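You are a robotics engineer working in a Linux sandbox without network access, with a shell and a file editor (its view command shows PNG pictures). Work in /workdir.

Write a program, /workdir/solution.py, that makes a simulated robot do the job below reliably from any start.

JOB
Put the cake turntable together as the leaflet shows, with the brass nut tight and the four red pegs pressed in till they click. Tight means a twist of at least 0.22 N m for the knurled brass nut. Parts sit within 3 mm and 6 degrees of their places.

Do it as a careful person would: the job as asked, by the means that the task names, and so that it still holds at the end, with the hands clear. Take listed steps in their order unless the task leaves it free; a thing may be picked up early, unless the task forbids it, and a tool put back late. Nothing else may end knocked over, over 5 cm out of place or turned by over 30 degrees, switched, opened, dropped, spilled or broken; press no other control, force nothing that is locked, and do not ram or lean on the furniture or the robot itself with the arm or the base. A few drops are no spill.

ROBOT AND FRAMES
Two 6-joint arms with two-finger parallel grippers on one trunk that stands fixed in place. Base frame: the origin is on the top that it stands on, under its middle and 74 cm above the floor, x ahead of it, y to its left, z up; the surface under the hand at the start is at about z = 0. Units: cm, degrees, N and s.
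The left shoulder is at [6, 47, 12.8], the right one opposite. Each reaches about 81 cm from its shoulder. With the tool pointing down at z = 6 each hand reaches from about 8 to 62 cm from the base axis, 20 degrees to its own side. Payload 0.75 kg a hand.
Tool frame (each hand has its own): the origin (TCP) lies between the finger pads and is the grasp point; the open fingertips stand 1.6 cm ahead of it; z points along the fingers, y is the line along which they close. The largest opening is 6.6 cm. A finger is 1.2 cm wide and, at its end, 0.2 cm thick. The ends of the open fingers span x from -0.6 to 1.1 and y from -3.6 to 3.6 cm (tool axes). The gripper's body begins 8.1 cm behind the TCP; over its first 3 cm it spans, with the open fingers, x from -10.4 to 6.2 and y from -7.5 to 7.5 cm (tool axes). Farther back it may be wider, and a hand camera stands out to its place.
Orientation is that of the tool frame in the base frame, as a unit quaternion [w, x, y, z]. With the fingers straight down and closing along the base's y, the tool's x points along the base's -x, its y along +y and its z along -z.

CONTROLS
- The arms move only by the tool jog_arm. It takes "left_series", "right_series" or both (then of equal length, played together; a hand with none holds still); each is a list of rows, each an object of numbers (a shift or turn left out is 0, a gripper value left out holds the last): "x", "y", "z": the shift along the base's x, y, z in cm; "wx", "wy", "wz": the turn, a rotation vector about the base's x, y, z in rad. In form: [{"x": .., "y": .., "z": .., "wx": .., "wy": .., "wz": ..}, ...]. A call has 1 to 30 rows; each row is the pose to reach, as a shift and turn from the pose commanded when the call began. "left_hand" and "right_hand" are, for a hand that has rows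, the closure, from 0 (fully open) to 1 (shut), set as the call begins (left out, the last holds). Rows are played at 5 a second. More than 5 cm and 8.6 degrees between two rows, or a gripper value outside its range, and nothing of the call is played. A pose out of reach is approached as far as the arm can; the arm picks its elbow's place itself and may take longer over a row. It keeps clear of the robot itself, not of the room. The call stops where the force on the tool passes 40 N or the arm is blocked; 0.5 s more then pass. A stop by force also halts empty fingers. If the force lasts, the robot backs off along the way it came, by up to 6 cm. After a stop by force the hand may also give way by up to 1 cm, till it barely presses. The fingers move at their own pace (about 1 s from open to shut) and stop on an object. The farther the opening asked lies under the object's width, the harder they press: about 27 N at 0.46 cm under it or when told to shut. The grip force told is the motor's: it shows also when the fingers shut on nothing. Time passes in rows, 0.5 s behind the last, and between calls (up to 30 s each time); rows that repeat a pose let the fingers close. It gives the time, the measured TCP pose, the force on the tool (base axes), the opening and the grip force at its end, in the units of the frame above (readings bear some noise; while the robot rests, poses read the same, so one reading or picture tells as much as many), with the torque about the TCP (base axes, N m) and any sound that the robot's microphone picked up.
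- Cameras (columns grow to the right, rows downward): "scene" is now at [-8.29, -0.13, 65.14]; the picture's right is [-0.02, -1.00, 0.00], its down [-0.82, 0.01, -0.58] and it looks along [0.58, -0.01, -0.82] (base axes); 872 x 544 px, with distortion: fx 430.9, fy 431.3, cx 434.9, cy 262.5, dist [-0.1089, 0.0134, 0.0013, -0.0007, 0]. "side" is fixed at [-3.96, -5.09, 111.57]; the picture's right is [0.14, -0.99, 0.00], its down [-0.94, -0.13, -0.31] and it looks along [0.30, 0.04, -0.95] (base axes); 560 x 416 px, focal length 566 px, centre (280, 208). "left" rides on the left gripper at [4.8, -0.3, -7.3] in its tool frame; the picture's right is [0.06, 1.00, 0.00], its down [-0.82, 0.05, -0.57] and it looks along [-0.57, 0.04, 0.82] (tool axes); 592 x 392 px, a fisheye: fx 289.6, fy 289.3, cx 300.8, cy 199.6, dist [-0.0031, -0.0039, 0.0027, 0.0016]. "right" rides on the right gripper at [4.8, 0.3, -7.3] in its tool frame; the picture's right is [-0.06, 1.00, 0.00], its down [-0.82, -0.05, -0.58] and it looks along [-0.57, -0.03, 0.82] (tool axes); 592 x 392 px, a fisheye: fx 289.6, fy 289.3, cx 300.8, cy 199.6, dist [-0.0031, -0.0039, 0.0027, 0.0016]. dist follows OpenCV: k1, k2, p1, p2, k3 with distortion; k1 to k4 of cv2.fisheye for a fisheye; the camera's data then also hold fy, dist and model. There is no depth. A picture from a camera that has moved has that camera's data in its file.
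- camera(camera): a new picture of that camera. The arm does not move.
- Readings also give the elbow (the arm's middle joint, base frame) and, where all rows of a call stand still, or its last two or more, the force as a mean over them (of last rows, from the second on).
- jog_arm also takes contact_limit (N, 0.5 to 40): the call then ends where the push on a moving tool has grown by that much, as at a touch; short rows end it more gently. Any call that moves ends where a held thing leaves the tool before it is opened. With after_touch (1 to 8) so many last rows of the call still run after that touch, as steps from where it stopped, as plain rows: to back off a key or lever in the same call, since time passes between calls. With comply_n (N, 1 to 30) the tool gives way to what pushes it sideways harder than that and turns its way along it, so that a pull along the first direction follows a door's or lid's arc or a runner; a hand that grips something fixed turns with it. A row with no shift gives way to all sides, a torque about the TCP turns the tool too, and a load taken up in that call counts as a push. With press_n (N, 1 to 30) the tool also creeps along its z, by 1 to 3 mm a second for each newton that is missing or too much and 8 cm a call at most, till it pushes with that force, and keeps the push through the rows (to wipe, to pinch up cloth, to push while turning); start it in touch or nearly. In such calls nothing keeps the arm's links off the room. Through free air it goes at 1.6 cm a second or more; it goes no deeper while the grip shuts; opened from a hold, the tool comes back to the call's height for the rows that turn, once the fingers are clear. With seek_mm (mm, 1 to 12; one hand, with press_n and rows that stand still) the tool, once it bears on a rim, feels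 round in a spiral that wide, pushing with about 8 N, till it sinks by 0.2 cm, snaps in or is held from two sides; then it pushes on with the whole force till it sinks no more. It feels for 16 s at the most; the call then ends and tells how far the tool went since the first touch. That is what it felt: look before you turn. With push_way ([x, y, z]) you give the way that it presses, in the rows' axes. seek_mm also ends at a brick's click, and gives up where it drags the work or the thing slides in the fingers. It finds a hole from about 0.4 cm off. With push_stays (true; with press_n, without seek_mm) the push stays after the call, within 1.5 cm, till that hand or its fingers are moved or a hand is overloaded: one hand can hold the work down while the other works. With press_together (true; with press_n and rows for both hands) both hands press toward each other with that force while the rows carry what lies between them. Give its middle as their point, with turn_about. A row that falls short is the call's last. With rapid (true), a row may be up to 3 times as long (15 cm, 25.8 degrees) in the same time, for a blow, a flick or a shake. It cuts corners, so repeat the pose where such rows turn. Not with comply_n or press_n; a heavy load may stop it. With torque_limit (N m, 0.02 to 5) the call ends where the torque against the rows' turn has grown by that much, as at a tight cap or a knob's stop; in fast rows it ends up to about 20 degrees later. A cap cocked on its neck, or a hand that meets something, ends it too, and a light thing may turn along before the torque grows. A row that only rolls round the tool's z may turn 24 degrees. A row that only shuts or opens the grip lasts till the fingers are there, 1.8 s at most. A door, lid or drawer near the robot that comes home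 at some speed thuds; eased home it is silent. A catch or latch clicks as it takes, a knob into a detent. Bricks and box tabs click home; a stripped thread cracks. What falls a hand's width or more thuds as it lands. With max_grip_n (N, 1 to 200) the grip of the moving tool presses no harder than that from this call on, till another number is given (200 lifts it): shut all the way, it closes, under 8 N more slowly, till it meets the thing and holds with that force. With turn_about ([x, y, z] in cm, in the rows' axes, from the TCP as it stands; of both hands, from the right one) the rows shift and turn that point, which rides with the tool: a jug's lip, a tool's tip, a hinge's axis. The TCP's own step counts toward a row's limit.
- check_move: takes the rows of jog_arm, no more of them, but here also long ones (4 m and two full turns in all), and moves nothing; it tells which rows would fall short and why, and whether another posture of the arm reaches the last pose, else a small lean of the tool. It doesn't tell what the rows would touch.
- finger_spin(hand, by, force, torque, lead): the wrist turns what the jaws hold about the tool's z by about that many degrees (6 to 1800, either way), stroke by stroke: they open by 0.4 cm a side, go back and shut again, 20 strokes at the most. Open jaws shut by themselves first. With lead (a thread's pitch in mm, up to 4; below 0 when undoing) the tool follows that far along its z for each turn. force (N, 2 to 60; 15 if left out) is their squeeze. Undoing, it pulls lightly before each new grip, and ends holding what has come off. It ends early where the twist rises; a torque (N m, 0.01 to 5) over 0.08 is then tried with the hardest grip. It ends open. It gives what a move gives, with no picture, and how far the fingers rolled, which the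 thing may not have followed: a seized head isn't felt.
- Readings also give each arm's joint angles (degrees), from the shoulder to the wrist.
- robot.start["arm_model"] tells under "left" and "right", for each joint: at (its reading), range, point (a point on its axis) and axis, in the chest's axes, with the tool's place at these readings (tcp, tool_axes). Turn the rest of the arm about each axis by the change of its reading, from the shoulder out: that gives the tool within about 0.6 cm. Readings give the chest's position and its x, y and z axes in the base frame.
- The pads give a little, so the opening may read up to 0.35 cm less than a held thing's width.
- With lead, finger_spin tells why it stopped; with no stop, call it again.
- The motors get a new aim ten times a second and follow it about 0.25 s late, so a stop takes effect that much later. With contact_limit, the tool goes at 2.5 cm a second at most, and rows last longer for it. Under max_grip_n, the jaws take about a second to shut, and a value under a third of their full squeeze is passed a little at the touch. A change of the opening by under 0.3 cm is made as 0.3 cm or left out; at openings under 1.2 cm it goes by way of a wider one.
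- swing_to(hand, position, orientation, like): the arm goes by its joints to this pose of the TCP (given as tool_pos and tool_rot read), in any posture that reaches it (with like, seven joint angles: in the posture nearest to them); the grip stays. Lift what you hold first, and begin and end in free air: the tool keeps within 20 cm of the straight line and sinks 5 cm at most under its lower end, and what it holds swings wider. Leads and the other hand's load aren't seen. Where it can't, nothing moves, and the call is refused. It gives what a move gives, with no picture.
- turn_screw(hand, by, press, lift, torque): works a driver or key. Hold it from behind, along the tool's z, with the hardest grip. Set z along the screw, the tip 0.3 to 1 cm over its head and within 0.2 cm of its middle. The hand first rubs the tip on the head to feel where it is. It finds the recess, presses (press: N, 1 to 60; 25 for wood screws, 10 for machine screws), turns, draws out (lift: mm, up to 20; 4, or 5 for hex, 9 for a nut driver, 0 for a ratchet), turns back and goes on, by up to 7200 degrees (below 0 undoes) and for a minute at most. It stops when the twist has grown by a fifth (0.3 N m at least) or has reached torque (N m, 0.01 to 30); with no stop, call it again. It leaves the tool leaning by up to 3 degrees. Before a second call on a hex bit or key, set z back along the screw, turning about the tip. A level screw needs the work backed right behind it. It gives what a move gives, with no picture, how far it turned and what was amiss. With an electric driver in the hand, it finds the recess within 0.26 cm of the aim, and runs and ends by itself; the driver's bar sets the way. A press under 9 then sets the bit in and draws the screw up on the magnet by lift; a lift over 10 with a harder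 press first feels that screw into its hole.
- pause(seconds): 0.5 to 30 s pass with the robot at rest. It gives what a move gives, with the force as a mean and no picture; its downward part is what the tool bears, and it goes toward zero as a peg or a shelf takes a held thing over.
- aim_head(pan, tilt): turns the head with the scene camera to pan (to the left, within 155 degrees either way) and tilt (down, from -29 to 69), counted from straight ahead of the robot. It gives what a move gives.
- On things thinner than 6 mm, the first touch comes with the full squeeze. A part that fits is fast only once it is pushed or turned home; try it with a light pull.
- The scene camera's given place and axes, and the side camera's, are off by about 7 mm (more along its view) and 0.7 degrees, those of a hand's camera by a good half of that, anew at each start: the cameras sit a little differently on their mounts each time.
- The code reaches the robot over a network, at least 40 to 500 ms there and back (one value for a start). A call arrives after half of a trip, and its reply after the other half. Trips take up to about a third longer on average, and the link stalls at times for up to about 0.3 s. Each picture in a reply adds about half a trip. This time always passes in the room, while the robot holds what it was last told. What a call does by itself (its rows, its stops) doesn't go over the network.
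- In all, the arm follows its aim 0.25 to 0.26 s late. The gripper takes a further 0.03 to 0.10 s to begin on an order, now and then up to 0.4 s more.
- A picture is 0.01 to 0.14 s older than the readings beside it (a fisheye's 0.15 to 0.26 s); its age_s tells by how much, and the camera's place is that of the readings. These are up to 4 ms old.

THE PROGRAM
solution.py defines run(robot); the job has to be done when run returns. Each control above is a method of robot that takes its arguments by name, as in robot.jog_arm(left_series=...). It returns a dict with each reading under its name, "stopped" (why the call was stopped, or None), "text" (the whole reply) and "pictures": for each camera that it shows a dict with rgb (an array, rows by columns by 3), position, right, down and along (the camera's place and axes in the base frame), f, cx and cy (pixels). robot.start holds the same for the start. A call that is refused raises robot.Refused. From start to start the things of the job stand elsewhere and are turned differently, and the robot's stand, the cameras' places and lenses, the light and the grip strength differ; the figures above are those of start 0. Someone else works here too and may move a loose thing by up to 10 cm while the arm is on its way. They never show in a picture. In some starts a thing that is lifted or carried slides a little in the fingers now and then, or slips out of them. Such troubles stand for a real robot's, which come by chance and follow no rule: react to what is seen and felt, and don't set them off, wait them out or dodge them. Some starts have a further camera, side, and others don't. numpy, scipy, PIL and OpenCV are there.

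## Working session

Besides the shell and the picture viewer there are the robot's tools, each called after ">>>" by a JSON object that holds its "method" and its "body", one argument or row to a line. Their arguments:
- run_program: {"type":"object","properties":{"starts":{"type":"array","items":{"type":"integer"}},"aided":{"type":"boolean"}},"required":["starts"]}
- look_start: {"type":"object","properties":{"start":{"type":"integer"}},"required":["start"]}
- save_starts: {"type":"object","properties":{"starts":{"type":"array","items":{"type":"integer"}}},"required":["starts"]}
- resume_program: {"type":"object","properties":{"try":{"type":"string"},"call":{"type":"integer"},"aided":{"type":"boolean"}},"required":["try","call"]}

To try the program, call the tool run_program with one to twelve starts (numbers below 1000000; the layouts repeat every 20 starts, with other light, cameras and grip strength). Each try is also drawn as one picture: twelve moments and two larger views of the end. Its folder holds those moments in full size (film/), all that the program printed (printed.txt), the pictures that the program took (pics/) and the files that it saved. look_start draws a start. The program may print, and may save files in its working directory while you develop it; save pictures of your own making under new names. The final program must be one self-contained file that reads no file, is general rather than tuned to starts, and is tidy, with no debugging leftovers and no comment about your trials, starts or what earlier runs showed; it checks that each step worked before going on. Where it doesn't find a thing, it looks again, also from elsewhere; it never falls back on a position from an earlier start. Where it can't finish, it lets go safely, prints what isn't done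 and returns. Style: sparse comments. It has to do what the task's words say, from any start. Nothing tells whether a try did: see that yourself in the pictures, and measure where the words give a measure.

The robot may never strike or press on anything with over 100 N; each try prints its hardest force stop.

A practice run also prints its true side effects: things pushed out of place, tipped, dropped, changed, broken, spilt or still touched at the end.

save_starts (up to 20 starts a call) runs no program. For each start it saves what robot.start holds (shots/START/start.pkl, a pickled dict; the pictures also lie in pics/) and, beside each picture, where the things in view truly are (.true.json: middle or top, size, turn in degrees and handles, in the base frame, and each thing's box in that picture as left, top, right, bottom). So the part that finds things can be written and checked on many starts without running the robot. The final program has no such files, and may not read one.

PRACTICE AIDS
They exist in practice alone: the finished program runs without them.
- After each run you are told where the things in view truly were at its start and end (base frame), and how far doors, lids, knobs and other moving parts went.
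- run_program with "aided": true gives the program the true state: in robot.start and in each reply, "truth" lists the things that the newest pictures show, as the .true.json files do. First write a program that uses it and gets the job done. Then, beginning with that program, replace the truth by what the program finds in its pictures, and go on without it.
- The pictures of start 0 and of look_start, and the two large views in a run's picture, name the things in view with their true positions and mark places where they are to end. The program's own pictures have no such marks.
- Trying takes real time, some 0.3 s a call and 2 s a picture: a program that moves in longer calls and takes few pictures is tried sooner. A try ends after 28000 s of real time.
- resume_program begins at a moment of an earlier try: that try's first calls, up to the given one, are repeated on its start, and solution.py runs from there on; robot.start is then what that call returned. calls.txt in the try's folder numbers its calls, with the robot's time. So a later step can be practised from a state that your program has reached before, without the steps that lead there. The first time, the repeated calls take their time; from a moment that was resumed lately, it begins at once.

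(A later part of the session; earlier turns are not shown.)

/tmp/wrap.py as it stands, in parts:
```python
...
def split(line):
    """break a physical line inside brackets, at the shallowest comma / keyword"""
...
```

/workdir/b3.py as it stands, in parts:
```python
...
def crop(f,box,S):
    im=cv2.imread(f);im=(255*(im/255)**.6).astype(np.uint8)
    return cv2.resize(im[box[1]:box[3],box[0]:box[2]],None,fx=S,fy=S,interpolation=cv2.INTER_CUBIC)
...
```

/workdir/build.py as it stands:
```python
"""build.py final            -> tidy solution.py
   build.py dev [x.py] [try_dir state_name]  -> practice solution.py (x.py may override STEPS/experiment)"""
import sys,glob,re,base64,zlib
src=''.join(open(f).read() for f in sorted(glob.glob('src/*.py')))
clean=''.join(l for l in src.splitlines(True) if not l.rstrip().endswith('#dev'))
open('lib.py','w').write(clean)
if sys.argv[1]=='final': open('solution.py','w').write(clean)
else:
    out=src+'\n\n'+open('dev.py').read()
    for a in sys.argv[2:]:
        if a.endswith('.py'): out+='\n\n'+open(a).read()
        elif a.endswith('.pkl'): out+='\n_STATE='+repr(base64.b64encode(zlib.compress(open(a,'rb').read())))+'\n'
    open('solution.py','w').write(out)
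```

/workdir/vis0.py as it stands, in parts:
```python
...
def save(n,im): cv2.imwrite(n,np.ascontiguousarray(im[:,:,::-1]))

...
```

>>> {"method": "run_program", "body": {
  "starts": [216,217,218,219,220,221,222,223,5224,5229,5232,5236],
  "aided": false
}}

```text
start 216: the program ran to its end; ended at 863 s after 552 calls; force stops 0; side effects: none; picture: runs/047_start216/film.png
truly, at the start (base frame, cm): turntable base middle [37.2, 3.0, 5.7], turned -90.0 degrees; roller middle [20.0, -4.0, 3.5], turned 0.0 degrees; roller middle [20.0, -8.7, 3.5], turned 0.0 degrees; roller middle [20.0, -13.4, 3.5], turned 0.0 degrees; roller middle [20.0, -18.1, 3.5], turned 0.0 degrees; roller middle [20.0, -22.8, 3.5], turned 0.0 degrees; roller middle [20.0, -27.5, 3.5], turned 0.0 degrees; roller middle [20.0, -32.2, 3.5], turned 0.0 degrees; roller middle [20.0, -36.9, 3.5], turned 0.0 degrees; roller cover middle [37.4, -27.0, 2.1], turned -80.0 degrees; steel spindle middle [19.2, 17.8, 3.7], turned -90.0 degrees; turntable platter middle [36.4, 33.0, 2.7], turned -90.0 degrees; knurled brass nut middle [20.4, 8.5, 2.0], turned -90.0 degrees; stop peg middle [19.2, 36.2, 3.4], turned -90.0 degrees; stop peg middle [19.2, 31.6, 3.4], turned -90.0 degrees; stop peg middle [19.2, 27.0, 3.4], turned -90.0 degrees
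truly, at the end (base frame, cm): turntable base middle [36.8, 3.0, 5.7], turned -92.0 degrees; roller middle [42.3, 8.0, 7.1], turned 43.0 degrees; roller middle [37.1, 10.3, 7.1], turned 88.0 degrees; roller middle [44.1, 2.7, 7.1], turned -2.0 degrees; roller middle [31.9, 8.4, 7.1], turned -47.0 degrees; roller middle [31.5, -1.9, 7.1], turned 43.0 degrees; roller middle [41.8, -2.5, 7.1], turned -47.0 degrees; roller middle [36.5, -4.4, 7.1], turned -92.0 degrees; roller middle [29.5, 3.3, 7.1], turned -2.0 degrees; roller cover middle [36.8, 3.1, 8.1], turned -49.0 degrees; steel spindle middle [36.8, 3.0, 9.3], turned -84.0 degrees; turntable platter middle [36.7, 3.0, 9.9], turned -93.0 degrees; knurled brass nut middle [36.8, 3.0, 9.4], turned -87.0 degrees; stop peg middle [41.5, 7.5, 11.6], turned -84.0 degrees; stop peg middle [32.2, 7.9, 11.6], turned -94.0 degrees; stop peg middle [31.8, -1.4, 11.6], turned -99.0 degrees
The nut is tight: 0.44 N m at the wrist.
The turntable is assembled.

start 217: the program ran to its end; ended at 1005 s after 585 calls; force stops 0; side effects: none; picture: runs/047_start217/film.png
truly, at the start (base frame, cm): turntable base middle [37.2, 3.0, 5.7], turned -90.0 degrees; roller middle [20.0, -4.0, 3.5], turned 0.0 degrees; roller middle [20.0, -8.7, 3.5], turned 0.0 degrees; roller middle [20.0, -13.4, 3.5], turned 0.0 degrees; roller middle [20.0, -18.1, 3.5], turned 0.0 degrees; roller middle [20.0, -22.8, 3.5], turned 0.0 degrees; roller middle [20.0, -27.5, 3.5], turned 0.0 degrees; roller middle [20.0, -32.2, 3.5], turned 0.0 degrees; roller middle [20.0, -36.9, 3.5], turned 0.0 degrees; roller cover middle [37.4, -27.0, 2.1], turned -80.0 degrees; steel spindle middle [19.2, 17.8, 3.7], turned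 -90.0 degrees; turntable platter middle [36.4, 33.0, 2.7], turned -90.0 degrees; knurled brass nut middle [20.4, 8.5, 2.0], turned -90.0 degrees; stop peg middle [19.2, 36.2, 3.4], turned -90.0 degrees; stop peg middle [19.2, 31.6, 3.4], turned -90.0 degrees; stop peg middle [19.2, 27.0, 3.4], turned -90.0 degrees
truly, at the end (base frame, cm): turntable base middle [36.5, 3.2, 5.7], turned -94.0 degrees; roller middle [42.0, 8.0, 7.1], turned 41.0 degrees; roller middle [37.0, 10.5, 7.1], turned 86.0 degrees; roller middle [43.7, 2.7, 7.1], turned -4.0 degrees; roller middle [31.8, 8.7, 7.1], turned -50.0 degrees; roller middle [30.9, -1.6, 7.1], turned 41.0 degrees; roller middle [41.3, -2.4, 7.1], turned -49.0 degrees; roller middle [35.9, -4.1, 7.1], turned -94.0 degrees; roller middle [29.3, 3.8, 7.1], turned -4.0 degrees; roller cover middle [36.5, 3.2, 8.1], turned -51.0 degrees; steel spindle middle [36.5, 3.2, 9.3], turned -87.0 degrees; turntable platter middle [36.3, 3.3, 9.9], turned -96.0 degrees; knurled brass nut middle [36.5, 3.2, 9.4], turned -88.0 degrees; stop peg middle [41.5, 7.4, 11.6], turned -84.0 degrees; stop peg middle [32.2, 8.4, 11.6], turned -92.0 degrees; stop peg middle [31.2, -0.9, 11.6], turned -98.0 degrees
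The nut is tight: 0.45 N m at the wrist.
The turntable is assembled.

start 218: the program ran to its end; ended at 930 s after 624 calls; force stops 0; side effects: none; picture: runs/047_start218/film.png
truly, at the start (base frame, cm): turntable base middle [37.2, 3.0, 5.7], turned -90.0 degrees; roller middle [20.0, -4.0, 3.5], turned 0.0 degrees; roller middle [20.0, -8.7, 3.5], turned 0.0 degrees; roller middle [20.0, -13.4, 3.5], turned 0.0 degrees; roller middle [20.0, -18.1, 3.5], turned 0.0 degrees; roller middle [20.0, -22.8, 3.5], turned 0.0 degrees; roller middle [20.0, -27.5, 3.5], turned 0.0 degrees; roller middle [20.0, -32.2, 3.5], turned 0.0 degrees; roller middle [20.0, -36.9, 3.5], turned 0.0 degrees; roller cover middle [37.4, -27.0, 2.1], turned -80.0 degrees; steel spindle middle [19.2, 17.8, 3.7], turned -90.0 degrees; turntable platter middle [36.4, 33.0, 2.7], turned -90.0 degrees; knurled brass nut middle [20.4, 8.5, 2.0], turned -90.0 degrees; stop peg middle [19.2, 36.2, 3.4], turned -90.0 degrees; stop peg middle [19.2, 31.6, 3.4], turned -90.0 degrees; stop peg middle [19.2, 27.0, 3.4], turned -90.0 degrees
truly, at the end (base frame, cm): turntable base middle [36.3, 3.1, 5.7], turned -95.0 degrees; roller middle [42.0, 7.7, 7.1], turned 40.0 degrees; roller middle [37.0, 10.4, 7.1], turned 85.0 degrees; roller middle [43.5, 2.4, 7.1], turned -5.0 degrees; roller middle [31.7, 8.7, 7.1], turned -50.0 degrees; roller middle [30.8, -1.5, 7.1], turned 40.0 degrees; roller middle [41.0, -2.6, 7.1], turned -50.0 degrees; roller middle [35.6, -4.3, 7.1], turned -95.0 degrees; roller middle [29.0, 3.8, 7.1], turned -5.0 degrees; roller cover middle [36.3, 3.0, 8.1], turned -50.0 degrees; steel spindle middle [36.3, 3.1, 9.3], turned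 -84.0 degrees; turntable platter middle [36.2, 3.1, 9.9], turned -95.0 degrees; knurled brass nut middle [36.3, 3.1, 9.4], turned -105.0 degrees; stop peg middle [41.3, 7.3, 11.7], turned -84.0 degrees; stop peg middle [32.0, 8.1, 11.6], turned -95.0 degrees; stop peg middle [31.2, -1.2, 11.6], turned -102.0 degrees
The nut is tight: 0.42 N m at the wrist.
Trying again: the peg did not go in
The turntable is assembled.

start 219: the program ran to its end; ended at 1032 s after 601 calls; force stops 0; side effects: none; picture: runs/047_start219/film.png
truly, at the start (base frame, cm): turntable base middle [37.2, 3.0, 5.7], turned -90.0 degrees; roller middle [20.0, -4.0, 3.5], turned 0.0 degrees; roller middle [20.0, -8.7, 3.5], turned 0.0 degrees; roller middle [20.0, -13.4, 3.5], turned 0.0 degrees; roller middle [20.0, -18.1, 3.5], turned 0.0 degrees; roller middle [20.0, -22.8, 3.5], turned 0.0 degrees; roller middle [20.0, -27.5, 3.5], turned 0.0 degrees; roller middle [20.0, -32.2, 3.5], turned 0.0 degrees; roller middle [20.0, -36.9, 3.5], turned 0.0 degrees; roller cover middle [37.4, -27.0, 2.1], turned -80.0 degrees; steel spindle middle [19.2, 17.8, 3.7], turned -90.0 degrees; turntable platter middle [36.4, 33.0, 2.7], turned -90.0 degrees; knurled brass nut middle [20.4, 8.5, 2.0], turned -90.0 degrees; stop peg middle [19.2, 36.2, 3.4], turned -90.0 degrees; stop peg middle [19.2, 31.6, 3.4], turned -90.0 degrees; stop peg middle [19.2, 27.0, 3.4], turned -90.0 degrees
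truly, at the end (base frame, cm): turntable base middle [36.5, 3.1, 5.7], turned -94.0 degrees; roller middle [42.0, 7.8, 7.1], turned 41.0 degrees; roller middle [37.1, 10.3, 7.1], turned 86.0 degrees; roller middle [43.7, 2.5, 7.1], turned -4.0 degrees; roller middle [31.8, 8.6, 7.1], turned -49.0 degrees; roller middle [31.0, -1.7, 7.1], turned 41.0 degrees; roller middle [41.3, -2.5, 7.1], turned -49.0 degrees; roller middle [36.0, -4.2, 7.1], turned -94.0 degrees; roller middle [29.3, 3.6, 7.1], turned -4.0 degrees; roller cover middle [36.5, 3.1, 8.1], turned -51.0 degrees; steel spindle middle [36.5, 3.0, 9.3], turned -80.0 degrees; turntable platter middle [36.4, 3.0, 9.9], turned -92.0 degrees; knurled brass nut middle [36.5, 3.1, 9.4], turned -89.0 degrees; stop peg middle [41.2, 7.6, 11.6], turned -82.0 degrees; stop peg middle [31.9, 7.9, 11.6], turned -94.0 degrees; stop peg middle [31.6, -1.4, 11.6], turned -102.0 degrees
The nut is tight: 0.46 N m at the wrist.
Trying again: the peg did not go in
The turntable is assembled.

start 220: the program ran to its end; ended at 804 s after 593 calls; force stops 0; side effects: none; picture: runs/047_start220/film.png
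truly, at the start (base frame, cm): turntable base middle [39.5, -2.4, 5.7], turned -84.0 degrees; roller middle [24.0, -4.0, 3.5], turned 0.0 degrees; roller middle [24.1, -8.7, 3.5], turned 0.0 degrees; roller middle [24.1, -13.4, 3.5], turned 0.0 degrees; roller middle [24.1, -18.1, 3.5], turned 0.0 degrees; roller middle [24.2, -22.8, 3.5], turned 0.0 degrees; roller middle [24.2, -27.5, 3.5], turned 0.0 degrees; roller middle [24.3, -32.2, 3.5], turned 0.0 degrees; roller middle [24.3, -36.9, 3.5], turned 0.0 degrees; roller cover middle [41.6, -26.8, 2.1], turned -80.0 degrees; steel spindle middle [23.1, 17.8, 3.7], turned -90.0 degrees; turntable platter middle [40.1, 33.2, 2.7], turned -90.0 degrees; knurled brass nut middle [24.3, 8.6, 2.0], turned -90.0 degrees; stop peg middle [22.9, 36.2, 3.4], turned -90.0 degrees; stop peg middle [22.9, 31.6, 3.4], turned -90.0 degrees; stop peg middle [23.0, 27.0, 3.4], turned -90.0 degrees
truly, at the end (base frame, cm): turntable base middle [36.2, 2.3, 5.7], turned -89.0 degrees; roller middle [41.3, 7.7, 7.1], turned 47.0 degrees; roller middle [36.0, 9.7, 7.1], turned 91.0 degrees; roller middle [43.6, 2.5, 7.1], turned 1.0 degrees; roller middle [31.0, 7.4, 7.1], turned -44.0 degrees; roller middle [31.2, -3.0, 7.1], turned 46.0 degrees; roller middle [41.6, -2.7, 7.1], turned -44.0 degrees; roller middle [36.4, -5.0, 7.1], turned -89.0 degrees; roller cover middle [36.3, 2.3, 8.1], turned -42.0 degrees; steel spindle middle [36.2, 2.4, 9.3], turned -103.0 degrees; turntable platter middle [36.3, 2.3, 9.9], turned -86.0 degrees; knurled brass nut middle [36.2, 2.3, 9.4], turned -101.0 degrees; stop peg middle [40.6, 7.3, 11.6], turned -88.0 degrees; stop peg middle [31.2, 6.6, 11.7], turned -97.0 degrees; stop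 peg middle [32.0, -2.7, 11.6], turned -103.0 degrees; stop peg middle [41.3, -2.0, 11.6], turned -95.0 degrees
The nut is tight: 0.44 N m at the wrist.
The turntable is assembled.

start 221: the program ran to its end; ended at 879 s after 668 calls; force stops 0; side effects: none; picture: runs/047_start221/film.png
truly, at the start (base frame, cm): turntable base middle [40.3, 2.6, 5.7], turned -90.0 degrees; roller middle [23.1, -4.4, 3.5], turned 0.0 degrees; roller middle [23.1, -9.1, 3.5], turned 0.0 degrees; roller middle [23.1, -13.8, 3.5], turned 0.0 degrees; roller middle [23.1, -18.5, 3.5], turned 0.0 degrees; roller middle [23.0, -23.2, 3.5], turned 0.0 degrees; roller middle [23.0, -27.9, 3.5], turned 0.0 degrees; roller middle [23.0, -32.6, 3.5], turned 0.0 degrees; roller middle [23.0, -37.3, 3.5], turned 0.0 degrees; roller cover middle [40.4, -27.4, 2.1], turned -80.0 degrees; steel spindle middle [22.4, 17.4, 3.7], turned -90.0 degrees; turntable platter middle [39.6, 32.6, 2.7], turned -90.0 degrees; knurled brass nut middle [23.5, 8.1, 2.0], turned -90.0 degrees; stop peg middle [22.4, 35.8, 3.4], turned -90.0 degrees; stop peg middle [22.4, 31.2, 3.4], turned -90.0 degrees; stop peg middle [22.4, 26.6, 3.4], turned -90.0 degrees
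truly, at the end (base frame, cm): turntable base middle [38.5, 5.5, 5.7], turned -83.0 degrees; roller middle [42.9, 11.2, 7.1], turned 52.0 degrees; roller middle [37.6, 12.7, 7.1], turned 97.0 degrees; roller middle [45.7, 6.4, 7.1], turned 7.0 degrees; roller middle [32.8, 9.9, 7.1], turned -38.0 degrees; roller middle [34.1, -0.2, 7.1], turned 52.0 degrees; roller middle [44.3, 1.0, 7.1], turned -38.0 degrees; roller middle [39.4, -1.8, 7.1], turned -83.0 degrees; roller middle [31.2, 4.6, 7.1], turned 7.0 degrees; roller cover middle [38.5, 5.5, 8.1], turned -36.0 degrees; steel spindle middle [38.5, 5.5, 9.3], turned -94.0 degrees; turntable platter middle [38.5, 5.6, 9.9], turned -86.0 degrees; knurled brass nut middle [38.5, 5.5, 9.4], turned -119.0 degrees; stop peg middle [42.8, 10.6, 11.7], turned -88.0 degrees; stop peg middle [33.5, 9.9, 11.6], turned -98.0 degrees; stop peg middle [34.2, 0.6, 11.6], turned -98.0 degrees
The nut is tight: 0.45 N m at the wrist.
Trying again: the peg did not go in
The turntable is assembled.

start 222: the program ran to its end; ended at 1056 s after 620 calls; force stops 0; side effects: none; picture: runs/047_start222/film.png
truly, at the start (base frame, cm): turntable base middle [40.5, 2.7, 5.7], turned -89.0 degrees; roller middle [23.4, -4.6, 3.5], turned 1.0 degrees; roller middle [23.4, -9.3, 3.5], turned 1.0 degrees; roller middle [23.5, -14.0, 3.5], turned 1.0 degrees; roller middle [23.6, -18.7, 3.5], turned 1.0 degrees; roller middle [23.6, -23.4, 3.5], turned 1.0 degrees; roller middle [23.7, -28.1, 3.5], turned 1.0 degrees; roller middle [23.7, -32.8, 3.5], turned 1.0 degrees; roller middle [23.8, -37.5, 3.5], turned 1.0 degrees; roller cover middle [41.1, -27.3, 2.1], turned -79.0 degrees; steel spindle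 middle [22.3, 17.3, 3.7], turned -89.0 degrees; turntable platter middle [39.3, 32.7, 2.7], turned -89.0 degrees; knurled brass nut middle [23.6, 8.0, 2.0], turned -89.0 degrees; stop peg middle [22.1, 35.6, 3.4], turned -89.0 degrees; stop peg middle [22.1, 31.0, 3.4], turned -89.0 degrees; stop peg middle [22.2, 26.4, 3.4], turned -89.0 degrees
truly, at the end (base frame, cm): turntable base middle [39.0, 5.1, 5.7], turned -83.0 degrees; roller middle [43.6, 10.9, 7.1], turned 52.0 degrees; roller middle [38.3, 12.3, 7.1], turned 97.0 degrees; roller middle [46.2, 5.9, 7.1], turned 7.0 degrees; roller middle [33.4, 9.6, 7.1], turned -39.0 degrees; roller middle [34.6, -0.6, 7.1], turned 52.0 degrees; roller middle [44.8, 0.6, 7.1], turned -38.0 degrees; roller middle [39.9, -2.2, 7.1], turned -83.0 degrees; roller middle [31.7, 4.2, 7.1], turned 7.0 degrees; roller cover middle [39.1, 5.1, 8.1], turned -37.0 degrees; steel spindle middle [39.0, 5.1, 9.3], turned -89.0 degrees; turntable platter middle [39.0, 5.1, 9.9], turned -87.0 degrees; knurled brass nut middle [39.0, 5.1, 9.4], turned -116.0 degrees; stop peg middle [43.4, 10.0, 11.6], turned -88.0 degrees; stop peg middle [34.1, 9.6, 11.6], turned -97.0 degrees; stop peg middle [34.6, 0.3, 11.6], turned -99.0 degrees
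Trying again: the cover did not go in
The nut is tight: 0.50 N m at the wrist.
The turntable is assembled.

start 223: the program ran to its end; ended at 780 s after 581 calls; force stops 0; side effects: none; picture: runs/047_start223/film.png
truly, at the start (base frame, cm): turntable base middle [37.2, 3.0, 5.7], turned -90.0 degrees; roller middle [20.0, -4.0, 3.5], turned 0.0 degrees; roller middle [20.0, -8.7, 3.5], turned 0.0 degrees; roller middle [20.0, -13.4, 3.5], turned 0.0 degrees; roller middle [20.0, -18.1, 3.5], turned 0.0 degrees; roller middle [20.0, -22.8, 3.5], turned 0.0 degrees; roller middle [20.0, -27.5, 3.5], turned 0.0 degrees; roller middle [20.0, -32.2, 3.5], turned 0.0 degrees; roller middle [20.0, -36.9, 3.5], turned 0.0 degrees; roller cover middle [37.4, -27.0, 2.1], turned -80.0 degrees; steel spindle middle [19.2, 17.8, 3.7], turned -90.0 degrees; turntable platter middle [36.4, 33.0, 2.7], turned -90.0 degrees; knurled brass nut middle [20.4, 8.5, 2.0], turned -90.0 degrees; stop peg middle [19.2, 36.2, 3.4], turned -90.0 degrees; stop peg middle [19.2, 31.6, 3.4], turned -90.0 degrees; stop peg middle [19.2, 27.0, 3.4], turned -90.0 degrees
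truly, at the end (base frame, cm): turntable base middle [36.1, 3.1, 5.7], turned -97.0 degrees; roller middle [41.8, 7.6, 7.1], turned 38.0 degrees; roller middle [36.9, 10.3, 7.1], turned 83.0 degrees; roller middle [43.3, 2.2, 7.1], turned -7.0 degrees; roller middle [31.6, 8.8, 7.1], turned -52.0 degrees; roller middle [30.3, -1.5, 7.1], turned 38.0 degrees; roller middle [40.7, -2.7, 7.1], turned -52.0 degrees; roller middle [35.2, -4.2, 7.1], turned -97.0 degrees; roller middle [28.8, 4.0, 7.1], turned -7.0 degrees; roller cover middle [36.0, 3.1, 8.1], turned -52.0 degrees; steel spindle middle [36.1, 3.1, 9.3], turned -85.0 degrees; turntable platter middle [36.2, 3.2, 9.9], turned -102.0 degrees; knurled brass nut middle [36.1, 3.1, 9.4], turned -90.0 degrees; stop peg middle [41.6, 6.8, 11.6], turned -86.0 degrees; stop peg middle [32.5, 8.7, 11.6], turned -98.0 degrees; stop peg middle [30.6, -0.5, 11.6], turned -98.0 degrees
The nut is tight: 0.49 N m at the wrist.
The turntable is assembled.

start 5224: the program ran to its end; ended at 877 s after 606 calls; force stops 0; side effects: none; picture: runs/047_start5224/film.png
truly, at the start (base frame, cm): turntable base middle [41.7, 2.1, 5.7], turned -91.0 degrees; roller middle [24.4, -4.7, 3.5], turned -1.0 degrees; roller middle [24.3, -9.4, 3.5], turned -1.0 degrees; roller middle [24.3, -14.1, 3.5], turned -1.0 degrees; roller middle [24.2, -18.8, 3.5], turned -1.0 degrees; roller middle [24.2, -23.5, 3.5], turned -1.0 degrees; roller middle [24.1, -28.2, 3.5], turned -1.0 degrees; roller middle [24.0, -32.9, 3.5], turned -1.0 degrees; roller middle [24.0, -37.6, 3.5], turned -1.0 degrees; roller cover middle [41.5, -27.9, 2.1], turned -81.0 degrees; steel spindle middle [23.9, 17.1, 3.7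], turned -91.0 degrees; turntable platter middle [41.2, 32.1, 2.7], turned -91.0 degrees; knurled brass nut middle [24.9, 7.8, 2.0], turned -91.0 degrees; stop peg middle [24.1, 35.5, 3.4], turned -91.0 degrees; stop peg middle [24.0, 30.9, 3.4], turned -91.0 degrees; stop peg middle [24.0, 26.3, 3.4], turned -91.0 degrees
truly, at the end (base frame, cm): turntable base middle [39.4, 5.5, 5.7], turned -82.0 degrees; roller middle [43.8, 11.4, 7.1], turned 53.0 degrees; roller middle [38.3, 12.7, 7.1], turned 98.0 degrees; roller middle [46.6, 6.6, 7.1], turned 8.0 degrees; roller middle [35.1, -0.4, 7.1], turned 53.0 degrees; roller middle [33.5, 9.9, 7.1], turned -36.0 degrees; roller middle [45.4, 1.1, 7.1], turned -37.0 degrees; roller middle [40.5, -1.8, 7.1], turned -82.0 degrees; roller middle [32.3, 4.4, 7.1], turned 9.0 degrees; roller cover middle [39.4, 5.5, 8.1], turned -37.0 degrees; steel spindle middle [39.4, 5.5, 9.3], turned -95.0 degrees; turntable platter middle [39.4, 5.6, 9.9], turned -84.0 degrees; knurled brass nut middle [39.4, 5.5, 9.4], turned -118.0 degrees; stop peg middle [43.6, 10.8, 11.6], turned -85.0 degrees; stop peg middle [34.3, 9.8, 11.7], turned -95.0 degrees; stop peg middle [35.3, 0.5, 11.7], turned -100.0 degrees
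The nut is tight: 0.46 N m at the wrist.
Trying again: the peg did not go in
The turntable is assembled.

start 5229: the program ran to its end; ended at 984 s after 591 calls; force stops 0; side effects: none; picture: runs/047_start5229/film.png
truly, at the start (base frame, cm): turntable base middle [41.8, -2.9, 5.7], turned -90.0 degrees; roller middle [24.6, -9.8, 3.5], turned 0.0 degrees; roller middle [24.6, -14.5, 3.5], turned 0.0 degrees; roller middle [24.5, -19.2, 3.5], turned 0.0 degrees; roller middle [24.5, -23.9, 3.5], turned 0.0 degrees; roller middle [24.5, -28.6, 3.5], turned 0.0 degrees; roller middle [24.4, -33.3, 3.5], turned 0.0 degrees; roller middle [24.4, -38.0, 3.5], turned 0.0 degrees; roller middle [24.4, -42.7, 3.5], turned 0.0 degrees; roller cover middle [41.8, -32.9, 2.1], turned -80.0 degrees; steel spindle middle [23.9, 12.0, 3.7], turned -90.0 degrees; turntable platter middle [41.2, 27.1, 2.7], turned -90.0 degrees; knurled brass nut middle [25.1, 2.7, 2.0], turned -90.0 degrees; stop peg middle [24.1, 30.4, 3.4], turned -90.0 degrees; stop peg middle [24.0, 25.8, 3.4], turned -90.0 degrees; stop peg middle [24.0, 21.2, 3.4], turned -90.0 degrees
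truly, at the end (base frame, cm): turntable base middle [37.5, 3.4, 5.7], turned -92.0 degrees; roller middle [42.9, 8.5, 7.1], turned 44.0 degrees; roller middle [37.6, 10.8, 7.1], turned 88.0 degrees; roller middle [44.7, 3.3, 7.1], turned -1.0 degrees; roller middle [32.5, 8.7, 7.1], turned -47.0 degrees; roller middle [32.1, -1.7, 7.1], turned 43.0 degrees; roller middle [42.5, -1.8, 7.1], turned -46.0 degrees; roller middle [37.3, -3.9, 7.1], turned -91.0 degrees; roller middle [30.1, 3.6, 7.1], turned -2.0 degrees; roller cover middle [37.5, 3.5, 8.1], turned -47.0 degrees; steel spindle middle [37.5, 3.4, 9.3], turned -78.0 degrees; turntable platter middle [37.5, 3.5, 9.9], turned -90.0 degrees; knurled brass nut middle [37.5, 3.4, 9.4], turned -147.0 degrees; stop peg middle [42.1, 8.2, 11.6], turned -83.0 degrees; stop peg middle [32.8, 8.2, 11.6], turned -91.0 degrees; stop peg middle [32.8, -1.1, 11.6], turned -95.0 degrees
The nut is tight: 0.44 N m at the wrist.
The turntable is assembled.

start 5232: the program ran to its end; ended at 928 s after 562 calls; force stops 0; side effects: none; picture: runs/047_start5232/film.png
truly, at the start (base frame, cm): turntable base middle [40.7, 2.4, 5.7], turned -91.0 degrees; roller middle [23.3, -4.2, 3.5], turned -1.0 degrees; roller middle [23.2, -8.9, 3.5], turned -1.0 degrees; roller middle [23.1, -13.6, 3.5], turned -1.0 degrees; roller middle [23.0, -18.3, 3.5], turned -1.0 degrees; roller middle [22.9, -23.0, 3.5], turned -1.0 degrees; roller middle [22.8, -27.7, 3.5], turned -1.0 degrees; roller middle [22.7, -32.4, 3.5], turned -1.0 degrees; roller middle [22.6, -37.1, 3.5], turned -1.0 degrees; roller cover middle [40.2, -27.6, 2.1], turned -81.0 degrees; steel spindle middle [23.0, 17.6, 3.7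], turned -91.0 degrees; turntable platter middle [40.5, 32.4, 2.7], turned -91.0 degrees; knurled brass nut middle [24.0, 8.3, 2.0], turned -91.0 degrees; stop peg middle [23.4, 36.0, 3.4], turned -91.0 degrees; stop peg middle [23.3, 31.4, 3.4], turned -91.0 degrees; stop peg middle [23.2, 26.8, 3.4], turned -91.0 degrees
truly, at the end (base frame, cm): turntable base middle [38.6, 4.8, 5.7], turned -88.0 degrees; roller middle [43.7, 10.2, 7.1], turned 47.0 degrees; roller middle [38.3, 12.1, 7.1], turned 92.0 degrees; roller middle [45.9, 5.1, 7.1], turned 3.0 degrees; roller middle [33.3, 9.8, 7.1], turned -43.0 degrees; roller middle [33.5, -0.6, 7.1], turned 47.0 degrees; roller middle [44.0, -0.2, 7.1], turned -43.0 degrees; roller middle [38.8, -2.6, 7.1], turned -88.0 degrees; roller middle [31.2, 4.5, 7.1], turned 2.0 degrees; roller cover middle [38.6, 4.8, 8.1], turned -44.0 degrees; steel spindle middle [38.0, 5.8, 10.5], turned -140.0 degrees; turntable platter middle [40.5, 32.4, 2.7], turned -91.0 degrees; knurled brass nut middle [38.6, 4.8, 9.4], turned -121.0 degrees; stop peg middle [23.4, 36.0, 3.4], turned -91.0 degrees; stop peg middle [23.3, 31.4, 3.4], turned -91.0 degrees; stop peg middle [23.2, 26.8, 3.4], turned -91.0 degrees
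The nut is tight: 0.44 N m at the wrist.
Trying again: the spindle did not go in
Trying again: the spindle did not go in
Trying again: the spindle did not go in
Trying again: the spindle did not go in
Trying again: the spindle did not go in
Gave up: the spindle did not go in
Not done: the spindle, the platter, 4 pegs

start 5236: the program ran to its end; ended at 1074 s after 716 calls; force stops 1, the hardest at 40 N; side effects: none; picture: runs/047_start5236/film.png
truly, at the start (base frame, cm): turntable base middle [37.2, 3.0, 5.7], turned -90.0 degrees; roller middle [20.0, -4.0, 3.5], turned 0.0 degrees; roller middle [20.0, -8.7, 3.5], turned 0.0 degrees; roller middle [20.0, -13.4, 3.5], turned 0.0 degrees; roller middle [20.0, -18.1, 3.5], turned 0.0 degrees; roller middle [20.0, -22.8, 3.5], turned 0.0 degrees; roller middle [20.0, -27.5, 3.5], turned 0.0 degrees; roller middle [20.0, -32.2, 3.5], turned 0.0 degrees; roller middle [20.0, -36.9, 3.5], turned 0.0 degrees; roller cover middle [37.4, -27.0, 2.1], turned -80.0 degrees; steel spindle middle [19.2, 17.8, 3.7], turned -90.0 degrees; turntable platter middle [36.4, 33.0, 2.7], turned -90.0 degrees; knurled brass nut middle [20.4, 8.5, 2.0], turned -90.0 degrees; stop peg middle [19.2, 36.2, 3.4], turned -90.0 degrees; stop peg middle [19.2, 31.6, 3.4], turned -90.0 degrees; stop peg middle [19.2, 27.0, 3.4], turned -90.0 degrees
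truly, at the end (base frame, cm): turntable base middle [36.7, 3.0, 5.7], turned -93.0 degrees; roller middle [42.2, 8.0, 7.1], turned 42.0 degrees; roller middle [37.1, 10.3, 7.1], turned 87.0 degrees; roller middle [44.0, 2.7, 7.1], turned -3.0 degrees; roller middle [31.9, 8.4, 7.1], turned -48.0 degrees; roller middle [31.3, -1.8, 7.1], turned 42.0 degrees; roller middle [41.6, -2.4, 7.1], turned -48.0 degrees; roller middle [36.3, -4.3, 7.1], turned -93.0 degrees; roller middle [29.5, 3.5, 7.1], turned -3.0 degrees; roller cover middle [36.6, 3.0, 8.1], turned -47.0 degrees; steel spindle middle [36.7, 3.1, 9.3], turned -80.0 degrees; turntable platter middle [36.6, 3.1, 9.9], turned -91.0 degrees; knurled brass nut middle [36.7, 3.0, 9.4], turned -87.0 degrees; stop peg middle [41.4, 7.7, 11.6], turned -111.0 degrees; stop peg middle [32.1, 7.9, 11.6], turned -94.0 degrees; stop peg middle [31.9, -1.4, 11.6], turned -96.0 degrees
Trying again: the roller left the hand
The nut is tight: 0.48 N m at the wrist.
Trying again: the peg did not go in
The turntable is assembled.
```

```bash
cd /workdir && cp solution.py final_v2.py && ls runs/047_start5232/pics | grep png | tail -42 | tr '\n' ' '; echo; awk 'NR>=385' runs/047_start5232/calls.txt | awk '{printf "%s:%s:%s ", $1,$2,substr($4,1,3)}'; ls runs/047_start5232/pics | tail -2; cat runs/047_start5232/pics/$(ls runs/047_start5232/pics | grep json | tail -1) | head -c 600
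```

```text
326_left.png 333_left.png 336_left.png 340_left.png 345_left.png 348_left.png 351_left.png 357_left.png 370_left.png 380_left.png 396_left.png 417_left.png 424_left.png 427_left.png 430_left.png 436_left.png 439_left.png 454_left.png 457_left.png 466_left.png 469_left.png 473_left.png 483_left.png 495_left.png 498_left.png 508_left.png 511_left.png 524_left.png 527_left.png 536_left.png 539_left.png 550_left.png 553_left.png 562_left.png 565_left.png 568_left.png 579_left.png 582_left.png 591_left.png 595_left.png 608_left.png 611_left.png 
385:649.4:pau 386:649.8:cam 387:651.4:jog 388:652.8:pau 389:653.1:cam 390:655.2:jog 391:656.5:jog 392:657.8:jog 393:659.1:jog 394:660.4:jog 395:661.6:jog 396:663.9:jog 397:681.4:jog 398:683.7:jog 399:684.8:jog 400:690.8:jog 401:692.7:jog 402:694.1:pau 403:694.5:cam 404:696.4:jog 405:697.7:pau 406:698.1:cam 407:700.6:jog 408:701.9:jog 409:703.6:jog 410:704.7:jog 411:707.0:jog 412:708.8:jog 413:709.9:jog 414:711.3:pau 415:711.7:cam 416:713.7:jog 417:715.0:pau 418:715.4:cam 419:717.7:jog 420:719.1:pau 421:719.5:cam 422:722.3:jog 423:723.5:jog 424:724.8:jog 425:726.1:jog 426:727.4:jog 427:728.7:jog 428:730.0:jog 429:731.0:jog 430:732.4:pau 431:732.8:cam 432:735.0:jog 433:736.3:jog 434:737.7:jog 435:739.0:jog 436:740.2:jog 437:742.5:jog 438:744.6:jog 439:745.7:jog 440:747.2:jog 441:749.1:jog 442:750.5:pau 443:750.8:cam 444:752.7:jog 445:754.1:pau 446:754.4:cam 447:757.4:jog 448:758.6:jog 449:760.3:jog 450:761.4:jog 451:763.7:jog 452:765.6:jog 453:766.8:jog 454:768.1:pau 455:768.5:cam 456:770.6:jog 457:772.0:pau 458:772.3:cam 459:774.6:jog 460:775.9:jog 461:777.1:jog 462:778.4:jog 463:779.7:jog 464:781.0:jog 465:783.3:jog 466:785.5:jog 467:786.6:jog 468:788.3:jog 469:790.2:jog 470:791.6:pau 471:791.9:cam 472:793.8:jog 473:795.1:pau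 474:795.5:cam 475:798.6:jog 476:800.3:jog 477:801.4:jog 478:803.6:jog 479:805.5:jog 480:806.6:jog 481:808.0:pau 482:808.3:cam 483:810.4:jog 484:811.8:pau 485:812.2:cam 486:814.7:jog 487:816.0:jog 488:817.3:jog 489:818.5:jog 490:820.8:jog 491:822.9:jog 492:824.0:jog 493:825.5:jog 494:827.4:jog 495:828.7:pau 496:829.1:cam 497:830.9:jog 498:832.2:pau 499:832.6:cam 500:835.5:jog 501:837.2:jog 502:838.3:jog 503:840.6:jog 504:842.5:jog 505:843.7:jog 506:845.1:pau 507:845.5:cam 508:847.4:jog 509:848.7:pau 510:849.1:cam 511:850.8:jog 512:852.1:pau 513:852.5:cam 514:854.7:jog 515:856.0:jog 516:857.2:jog 517:858.5:jog 518:860.8:jog 519:862.7:jog 520:863.8:jog 521:865.2:jog 522:867.1:jog 523:868.5:pau 524:868.9:cam 525:870.7:jog 526:872.0:pau 527:872.4:cam 528:875.3:jog 529:876.6:jog 530:878.2:jog 531:879.3:jog 532:881.6:jog 533:883.5:jog 534:884.7:jog 535:886.0:pau 536:886.4:cam 537:888.3:jog 538:889.6:pau 539:890.0:cam 540:891.9:jog 541:893.2:jog 542:894.5:jog 543:895.7:jog 544:897.0:jog 545:898.3:jog 546:900.8:jog 547:902.9:jog 548:903.9:jog 549:905.4:jog 550:907.3:jog 551:908.6:pau 552:909.0:cam 553:910.7:jog 554:912.1:pau 555:912.5:cam 556:915.5:jog 557:916.8:jog 558:918.4:jog 559:919.5:jog 560:921.8:jog 561:923.3:jog 562:927.4:jog 611_left.json
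611_left.png
{"position": [34.49, 9.96, 24.48], "right": [0.7798, 0.6247, -0.0417], "down": [0.4483, -0.5107, 0.7336], "along": [0.4369, -0.5907, -0.6783], "f": 289.6, "cx": 300.8, "cy": 199.6, "fy": 289.3, "dist": [-0.0031, -0.0039, 0.0027, 0.0016], "model": "fisheye", "age_s": 0.211}
```

```bash
cd /workdir && python3 - <<'EOF'
from PIL import Image, ImageDraw
import glob
fs=[f for f in sorted(glob.glob('runs/047_start5232/pics/*_left.png')) if 424<=int(f.split('/')[-1][:3])<=530][:16]
tiles=[]
for f in fs:
    im=Image.open(f).convert('RGB'); c=im.crop((196,110,416,290)).resize((385,315),Image.LANCZOS)
    ImageDraw.Draw(c).text((4,4),f.split('/')[-1][:3],fill='yellow'); tiles.append(c)
w,h=tiles[0].size
M=Image.new('RGB',(4*w,4*h))
for i,t in enumerate(tiles): M.paste(t,(i%4*w,i//4*h))
M.save('/tmp/m.png'); print(M.size)
EOF
```

```text
(1540, 1260)
```

View /tmp/m.png

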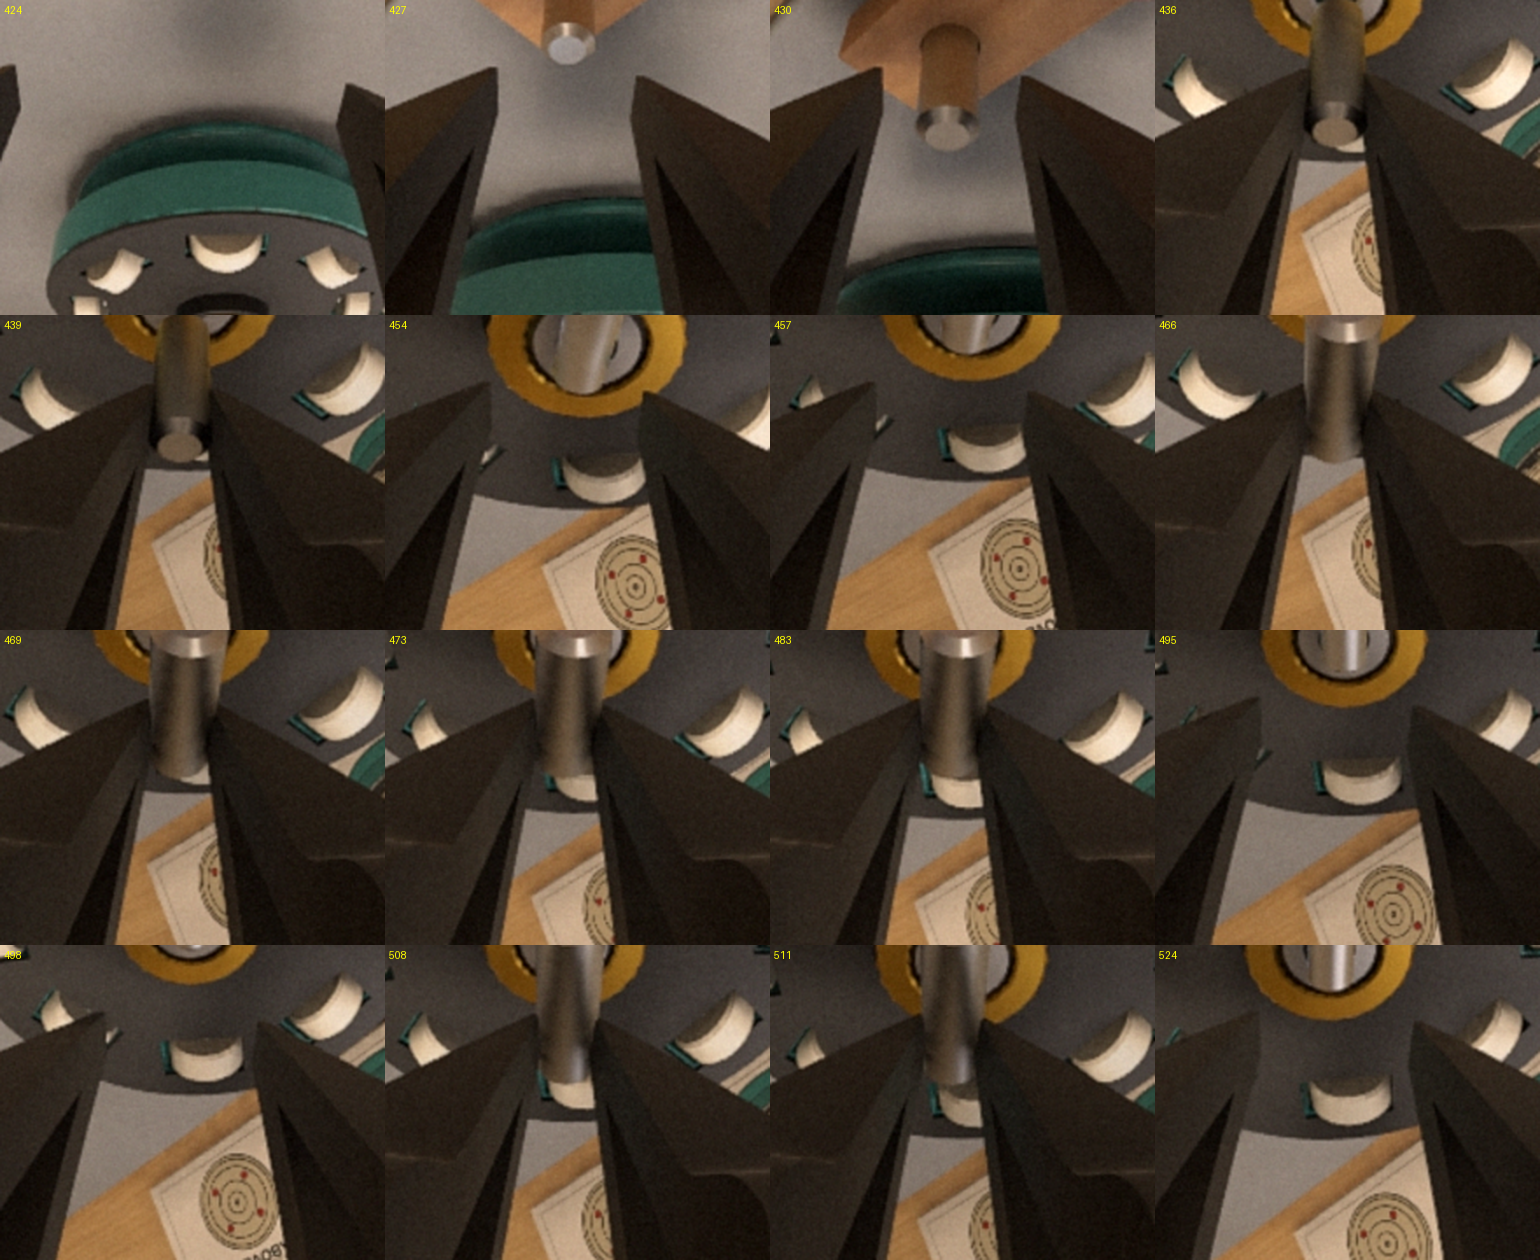

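```bash
cd /workdir && python3 build.py dev && for f in runs/04[125]_*/said.txt; do awk -v f=$f '/===== fit_spindle/{on=1} /===== fit_platter/{on=0} on&&/ insert /{t=$2; a=$5; s=$0} on&&/inserted/{printf "%s above=%s dt=%d | ", substr(f,15,3), a, $2-t}' $f; done; echo
```

```text
156 above=1.37 dt=2 | 170 above=2.11 dt=3 | 171 above=1.82 dt=2 | 172 above=2.01 dt=2 | 173 above=1.61 dt=1 | 174 above=1.72 dt=2 | 175 above=1.57 dt=2 | 176 above=2.34 dt=4 | 177 above=1.76 dt=2 | 178 above=1.97 dt=2 | 179 above=1.66 dt=2 | 180 above=1.63 dt=2 | 172 above=1.72 dt=1 | 181 above=1.71 dt=2 | 182 above=1.36 dt=2 | 183 above=1.68 dt=2 | 184 above=1.54 dt=2 | 185 above=2.43 dt=5 | 186 above=1.51 dt=2 | 187 above=1.69 dt=2 | 188 above=1.46 dt=1 | 189 above=1.92 dt=2 | 190 above=1.59 dt=2 | 191 above=1.5 dt=2 | 192 above=1.67 dt=2 | 193 above=1.53 dt=2 | 194 above=1.69 dt=2 | 195 above=2.16 dt=19 | 196 above=1.77 dt=2 | 197 above=1.6 dt=1 | 198 above=1.4 dt=2 | 199 above=1.97 dt=3 | 200 above=1.63 dt=2 | 201 above=1.3 dt=2 | 202 above=1.52 dt=2 | 203 above=1.8 dt=2 | 
```

>>> {"method": "run_program", "body": {
  "starts": [5232,5236],
  "aided": true
}}

```text
start 5232: the program ran to its end; ended at 1054 s after 642 calls; force stops 0; side effects: none; picture: runs/048_start5232/film.png
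truly, at the start (base frame, cm): turntable base middle [40.7, 2.4, 5.7], turned -91.0 degrees; roller middle [23.3, -4.2, 3.5], turned -1.0 degrees; roller middle [23.2, -8.9, 3.5], turned -1.0 degrees; roller middle [23.1, -13.6, 3.5], turned -1.0 degrees; roller middle [23.0, -18.3, 3.5], turned -1.0 degrees; roller middle [22.9, -23.0, 3.5], turned -1.0 degrees; roller middle [22.8, -27.7, 3.5], turned -1.0 degrees; roller middle [22.7, -32.4, 3.5], turned -1.0 degrees; roller middle [22.6, -37.1, 3.5], turned -1.0 degrees; roller cover middle [40.2, -27.6, 2.1], turned -81.0 degrees; steel spindle middle [23.0, 17.6, 3.7], turned -91.0 degrees; turntable platter middle [40.5, 32.4, 2.7], turned -91.0 degrees; knurled brass nut middle [24.0, 8.3, 2.0], turned -91.0 degrees; stop peg middle [23.4, 36.0, 3.4], turned -91.0 degrees; stop peg middle [23.3, 31.4, 3.4], turned -91.0 degrees; stop peg middle [23.2, 26.8, 3.4], turned -91.0 degrees
truly, at the end (base frame, cm): turntable base middle [39.3, 4.8, 5.7], turned -84.0 degrees; roller middle [43.9, 10.5, 7.1], turned 52.0 degrees; roller middle [38.5, 12.1, 7.1], turned 96.0 degrees; roller middle [46.5, 5.5, 7.1], turned 6.0 degrees; roller middle [33.6, 9.4, 7.1], turned -39.0 degrees; roller middle [34.7, -0.9, 7.1], turned 51.0 degrees; roller middle [45.0, 0.1, 7.1], turned -39.0 degrees; roller middle [40.1, -2.6, 7.1], turned -84.0 degrees; roller middle [32.0, 4.0, 7.1], turned 6.0 degrees; roller cover middle [39.3, 4.8, 8.1], turned -40.0 degrees; steel spindle middle [39.3, 4.8, 9.3], turned -98.0 degrees; turntable platter middle [39.2, 4.7, 9.9], turned -82.0 degrees; knurled brass nut middle [39.3, 4.8, 9.4], turned -117.0 degrees; stop peg middle [43.2, 10.0, 11.6], turned -89.0 degrees; stop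 peg middle [33.9, 8.6, 11.6], turned -100.0 degrees; stop peg middle [35.3, -0.6, 11.6], turned -105.0 degrees
[91] TROUBLE the roller did not go in
Trying again: the roller did not go in
The nut is tight: 0.45 N m at the wrist.
[612] TROUBLE the peg did not go in
Trying again: the peg did not go in
The turntable is assembled.

start 5236: the program ran to its end; ended at 927 s after 590 calls; force stops 0; side effects: none; picture: runs/048_start5236/film.png
truly, at the start (base frame, cm): turntable base middle [37.2, 3.0, 5.7], turned -90.0 degrees; roller middle [20.0, -4.0, 3.5], turned 0.0 degrees; roller middle [20.0, -8.7, 3.5], turned 0.0 degrees; roller middle [20.0, -13.4, 3.5], turned 0.0 degrees; roller middle [20.0, -18.1, 3.5], turned 0.0 degrees; roller middle [20.0, -22.8, 3.5], turned 0.0 degrees; roller middle [20.0, -27.5, 3.5], turned 0.0 degrees; roller middle [20.0, -32.2, 3.5], turned 0.0 degrees; roller middle [20.0, -36.9, 3.5], turned 0.0 degrees; roller cover middle [37.4, -27.0, 2.1], turned -80.0 degrees; steel spindle middle [19.2, 17.8, 3.7], turned -90.0 degrees; turntable platter middle [36.4, 33.0, 2.7], turned -90.0 degrees; knurled brass nut middle [20.4, 8.5, 2.0], turned -90.0 degrees; stop peg middle [19.2, 36.2, 3.4], turned -90.0 degrees; stop peg middle [19.2, 31.6, 3.4], turned -90.0 degrees; stop peg middle [19.2, 27.0, 3.4], turned -90.0 degrees
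truly, at the end (base frame, cm): turntable base middle [36.9, 3.1, 5.7], turned -92.0 degrees; roller middle [42.2, 8.1, 7.1], turned 43.0 degrees; roller middle [37.2, 10.3, 7.1], turned 88.0 degrees; roller middle [44.2, 2.9, 7.1], turned -2.0 degrees; roller middle [31.9, 8.4, 7.1], turned -47.0 degrees; roller middle [31.6, -2.0, 7.1], turned 43.0 degrees; roller middle [42.0, -2.3, 7.1], turned -47.0 degrees; roller middle [36.7, -4.3, 7.1], turned -92.0 degrees; roller middle [29.6, 3.3, 7.1], turned -2.0 degrees; roller cover middle [37.0, 3.1, 8.1], turned -48.0 degrees; steel spindle middle [36.9, 3.1, 9.3], turned -88.0 degrees; turntable platter middle [36.9, 3.2, 9.9], turned -89.0 degrees; knurled brass nut middle [36.9, 3.1, 9.4], turned -86.0 degrees; stop peg middle [41.5, 7.9, 11.6], turned -81.0 degrees; stop peg middle [32.1, 7.8, 11.6], turned -91.0 degrees; stop peg middle [32.3, -1.6, 11.6], turned -95.0 degrees
The nut is tight: 0.49 N m at the wrist.
[535] TROUBLE the peg did not go in
Trying again: the peg did not go in
The turntable is assembled.
```

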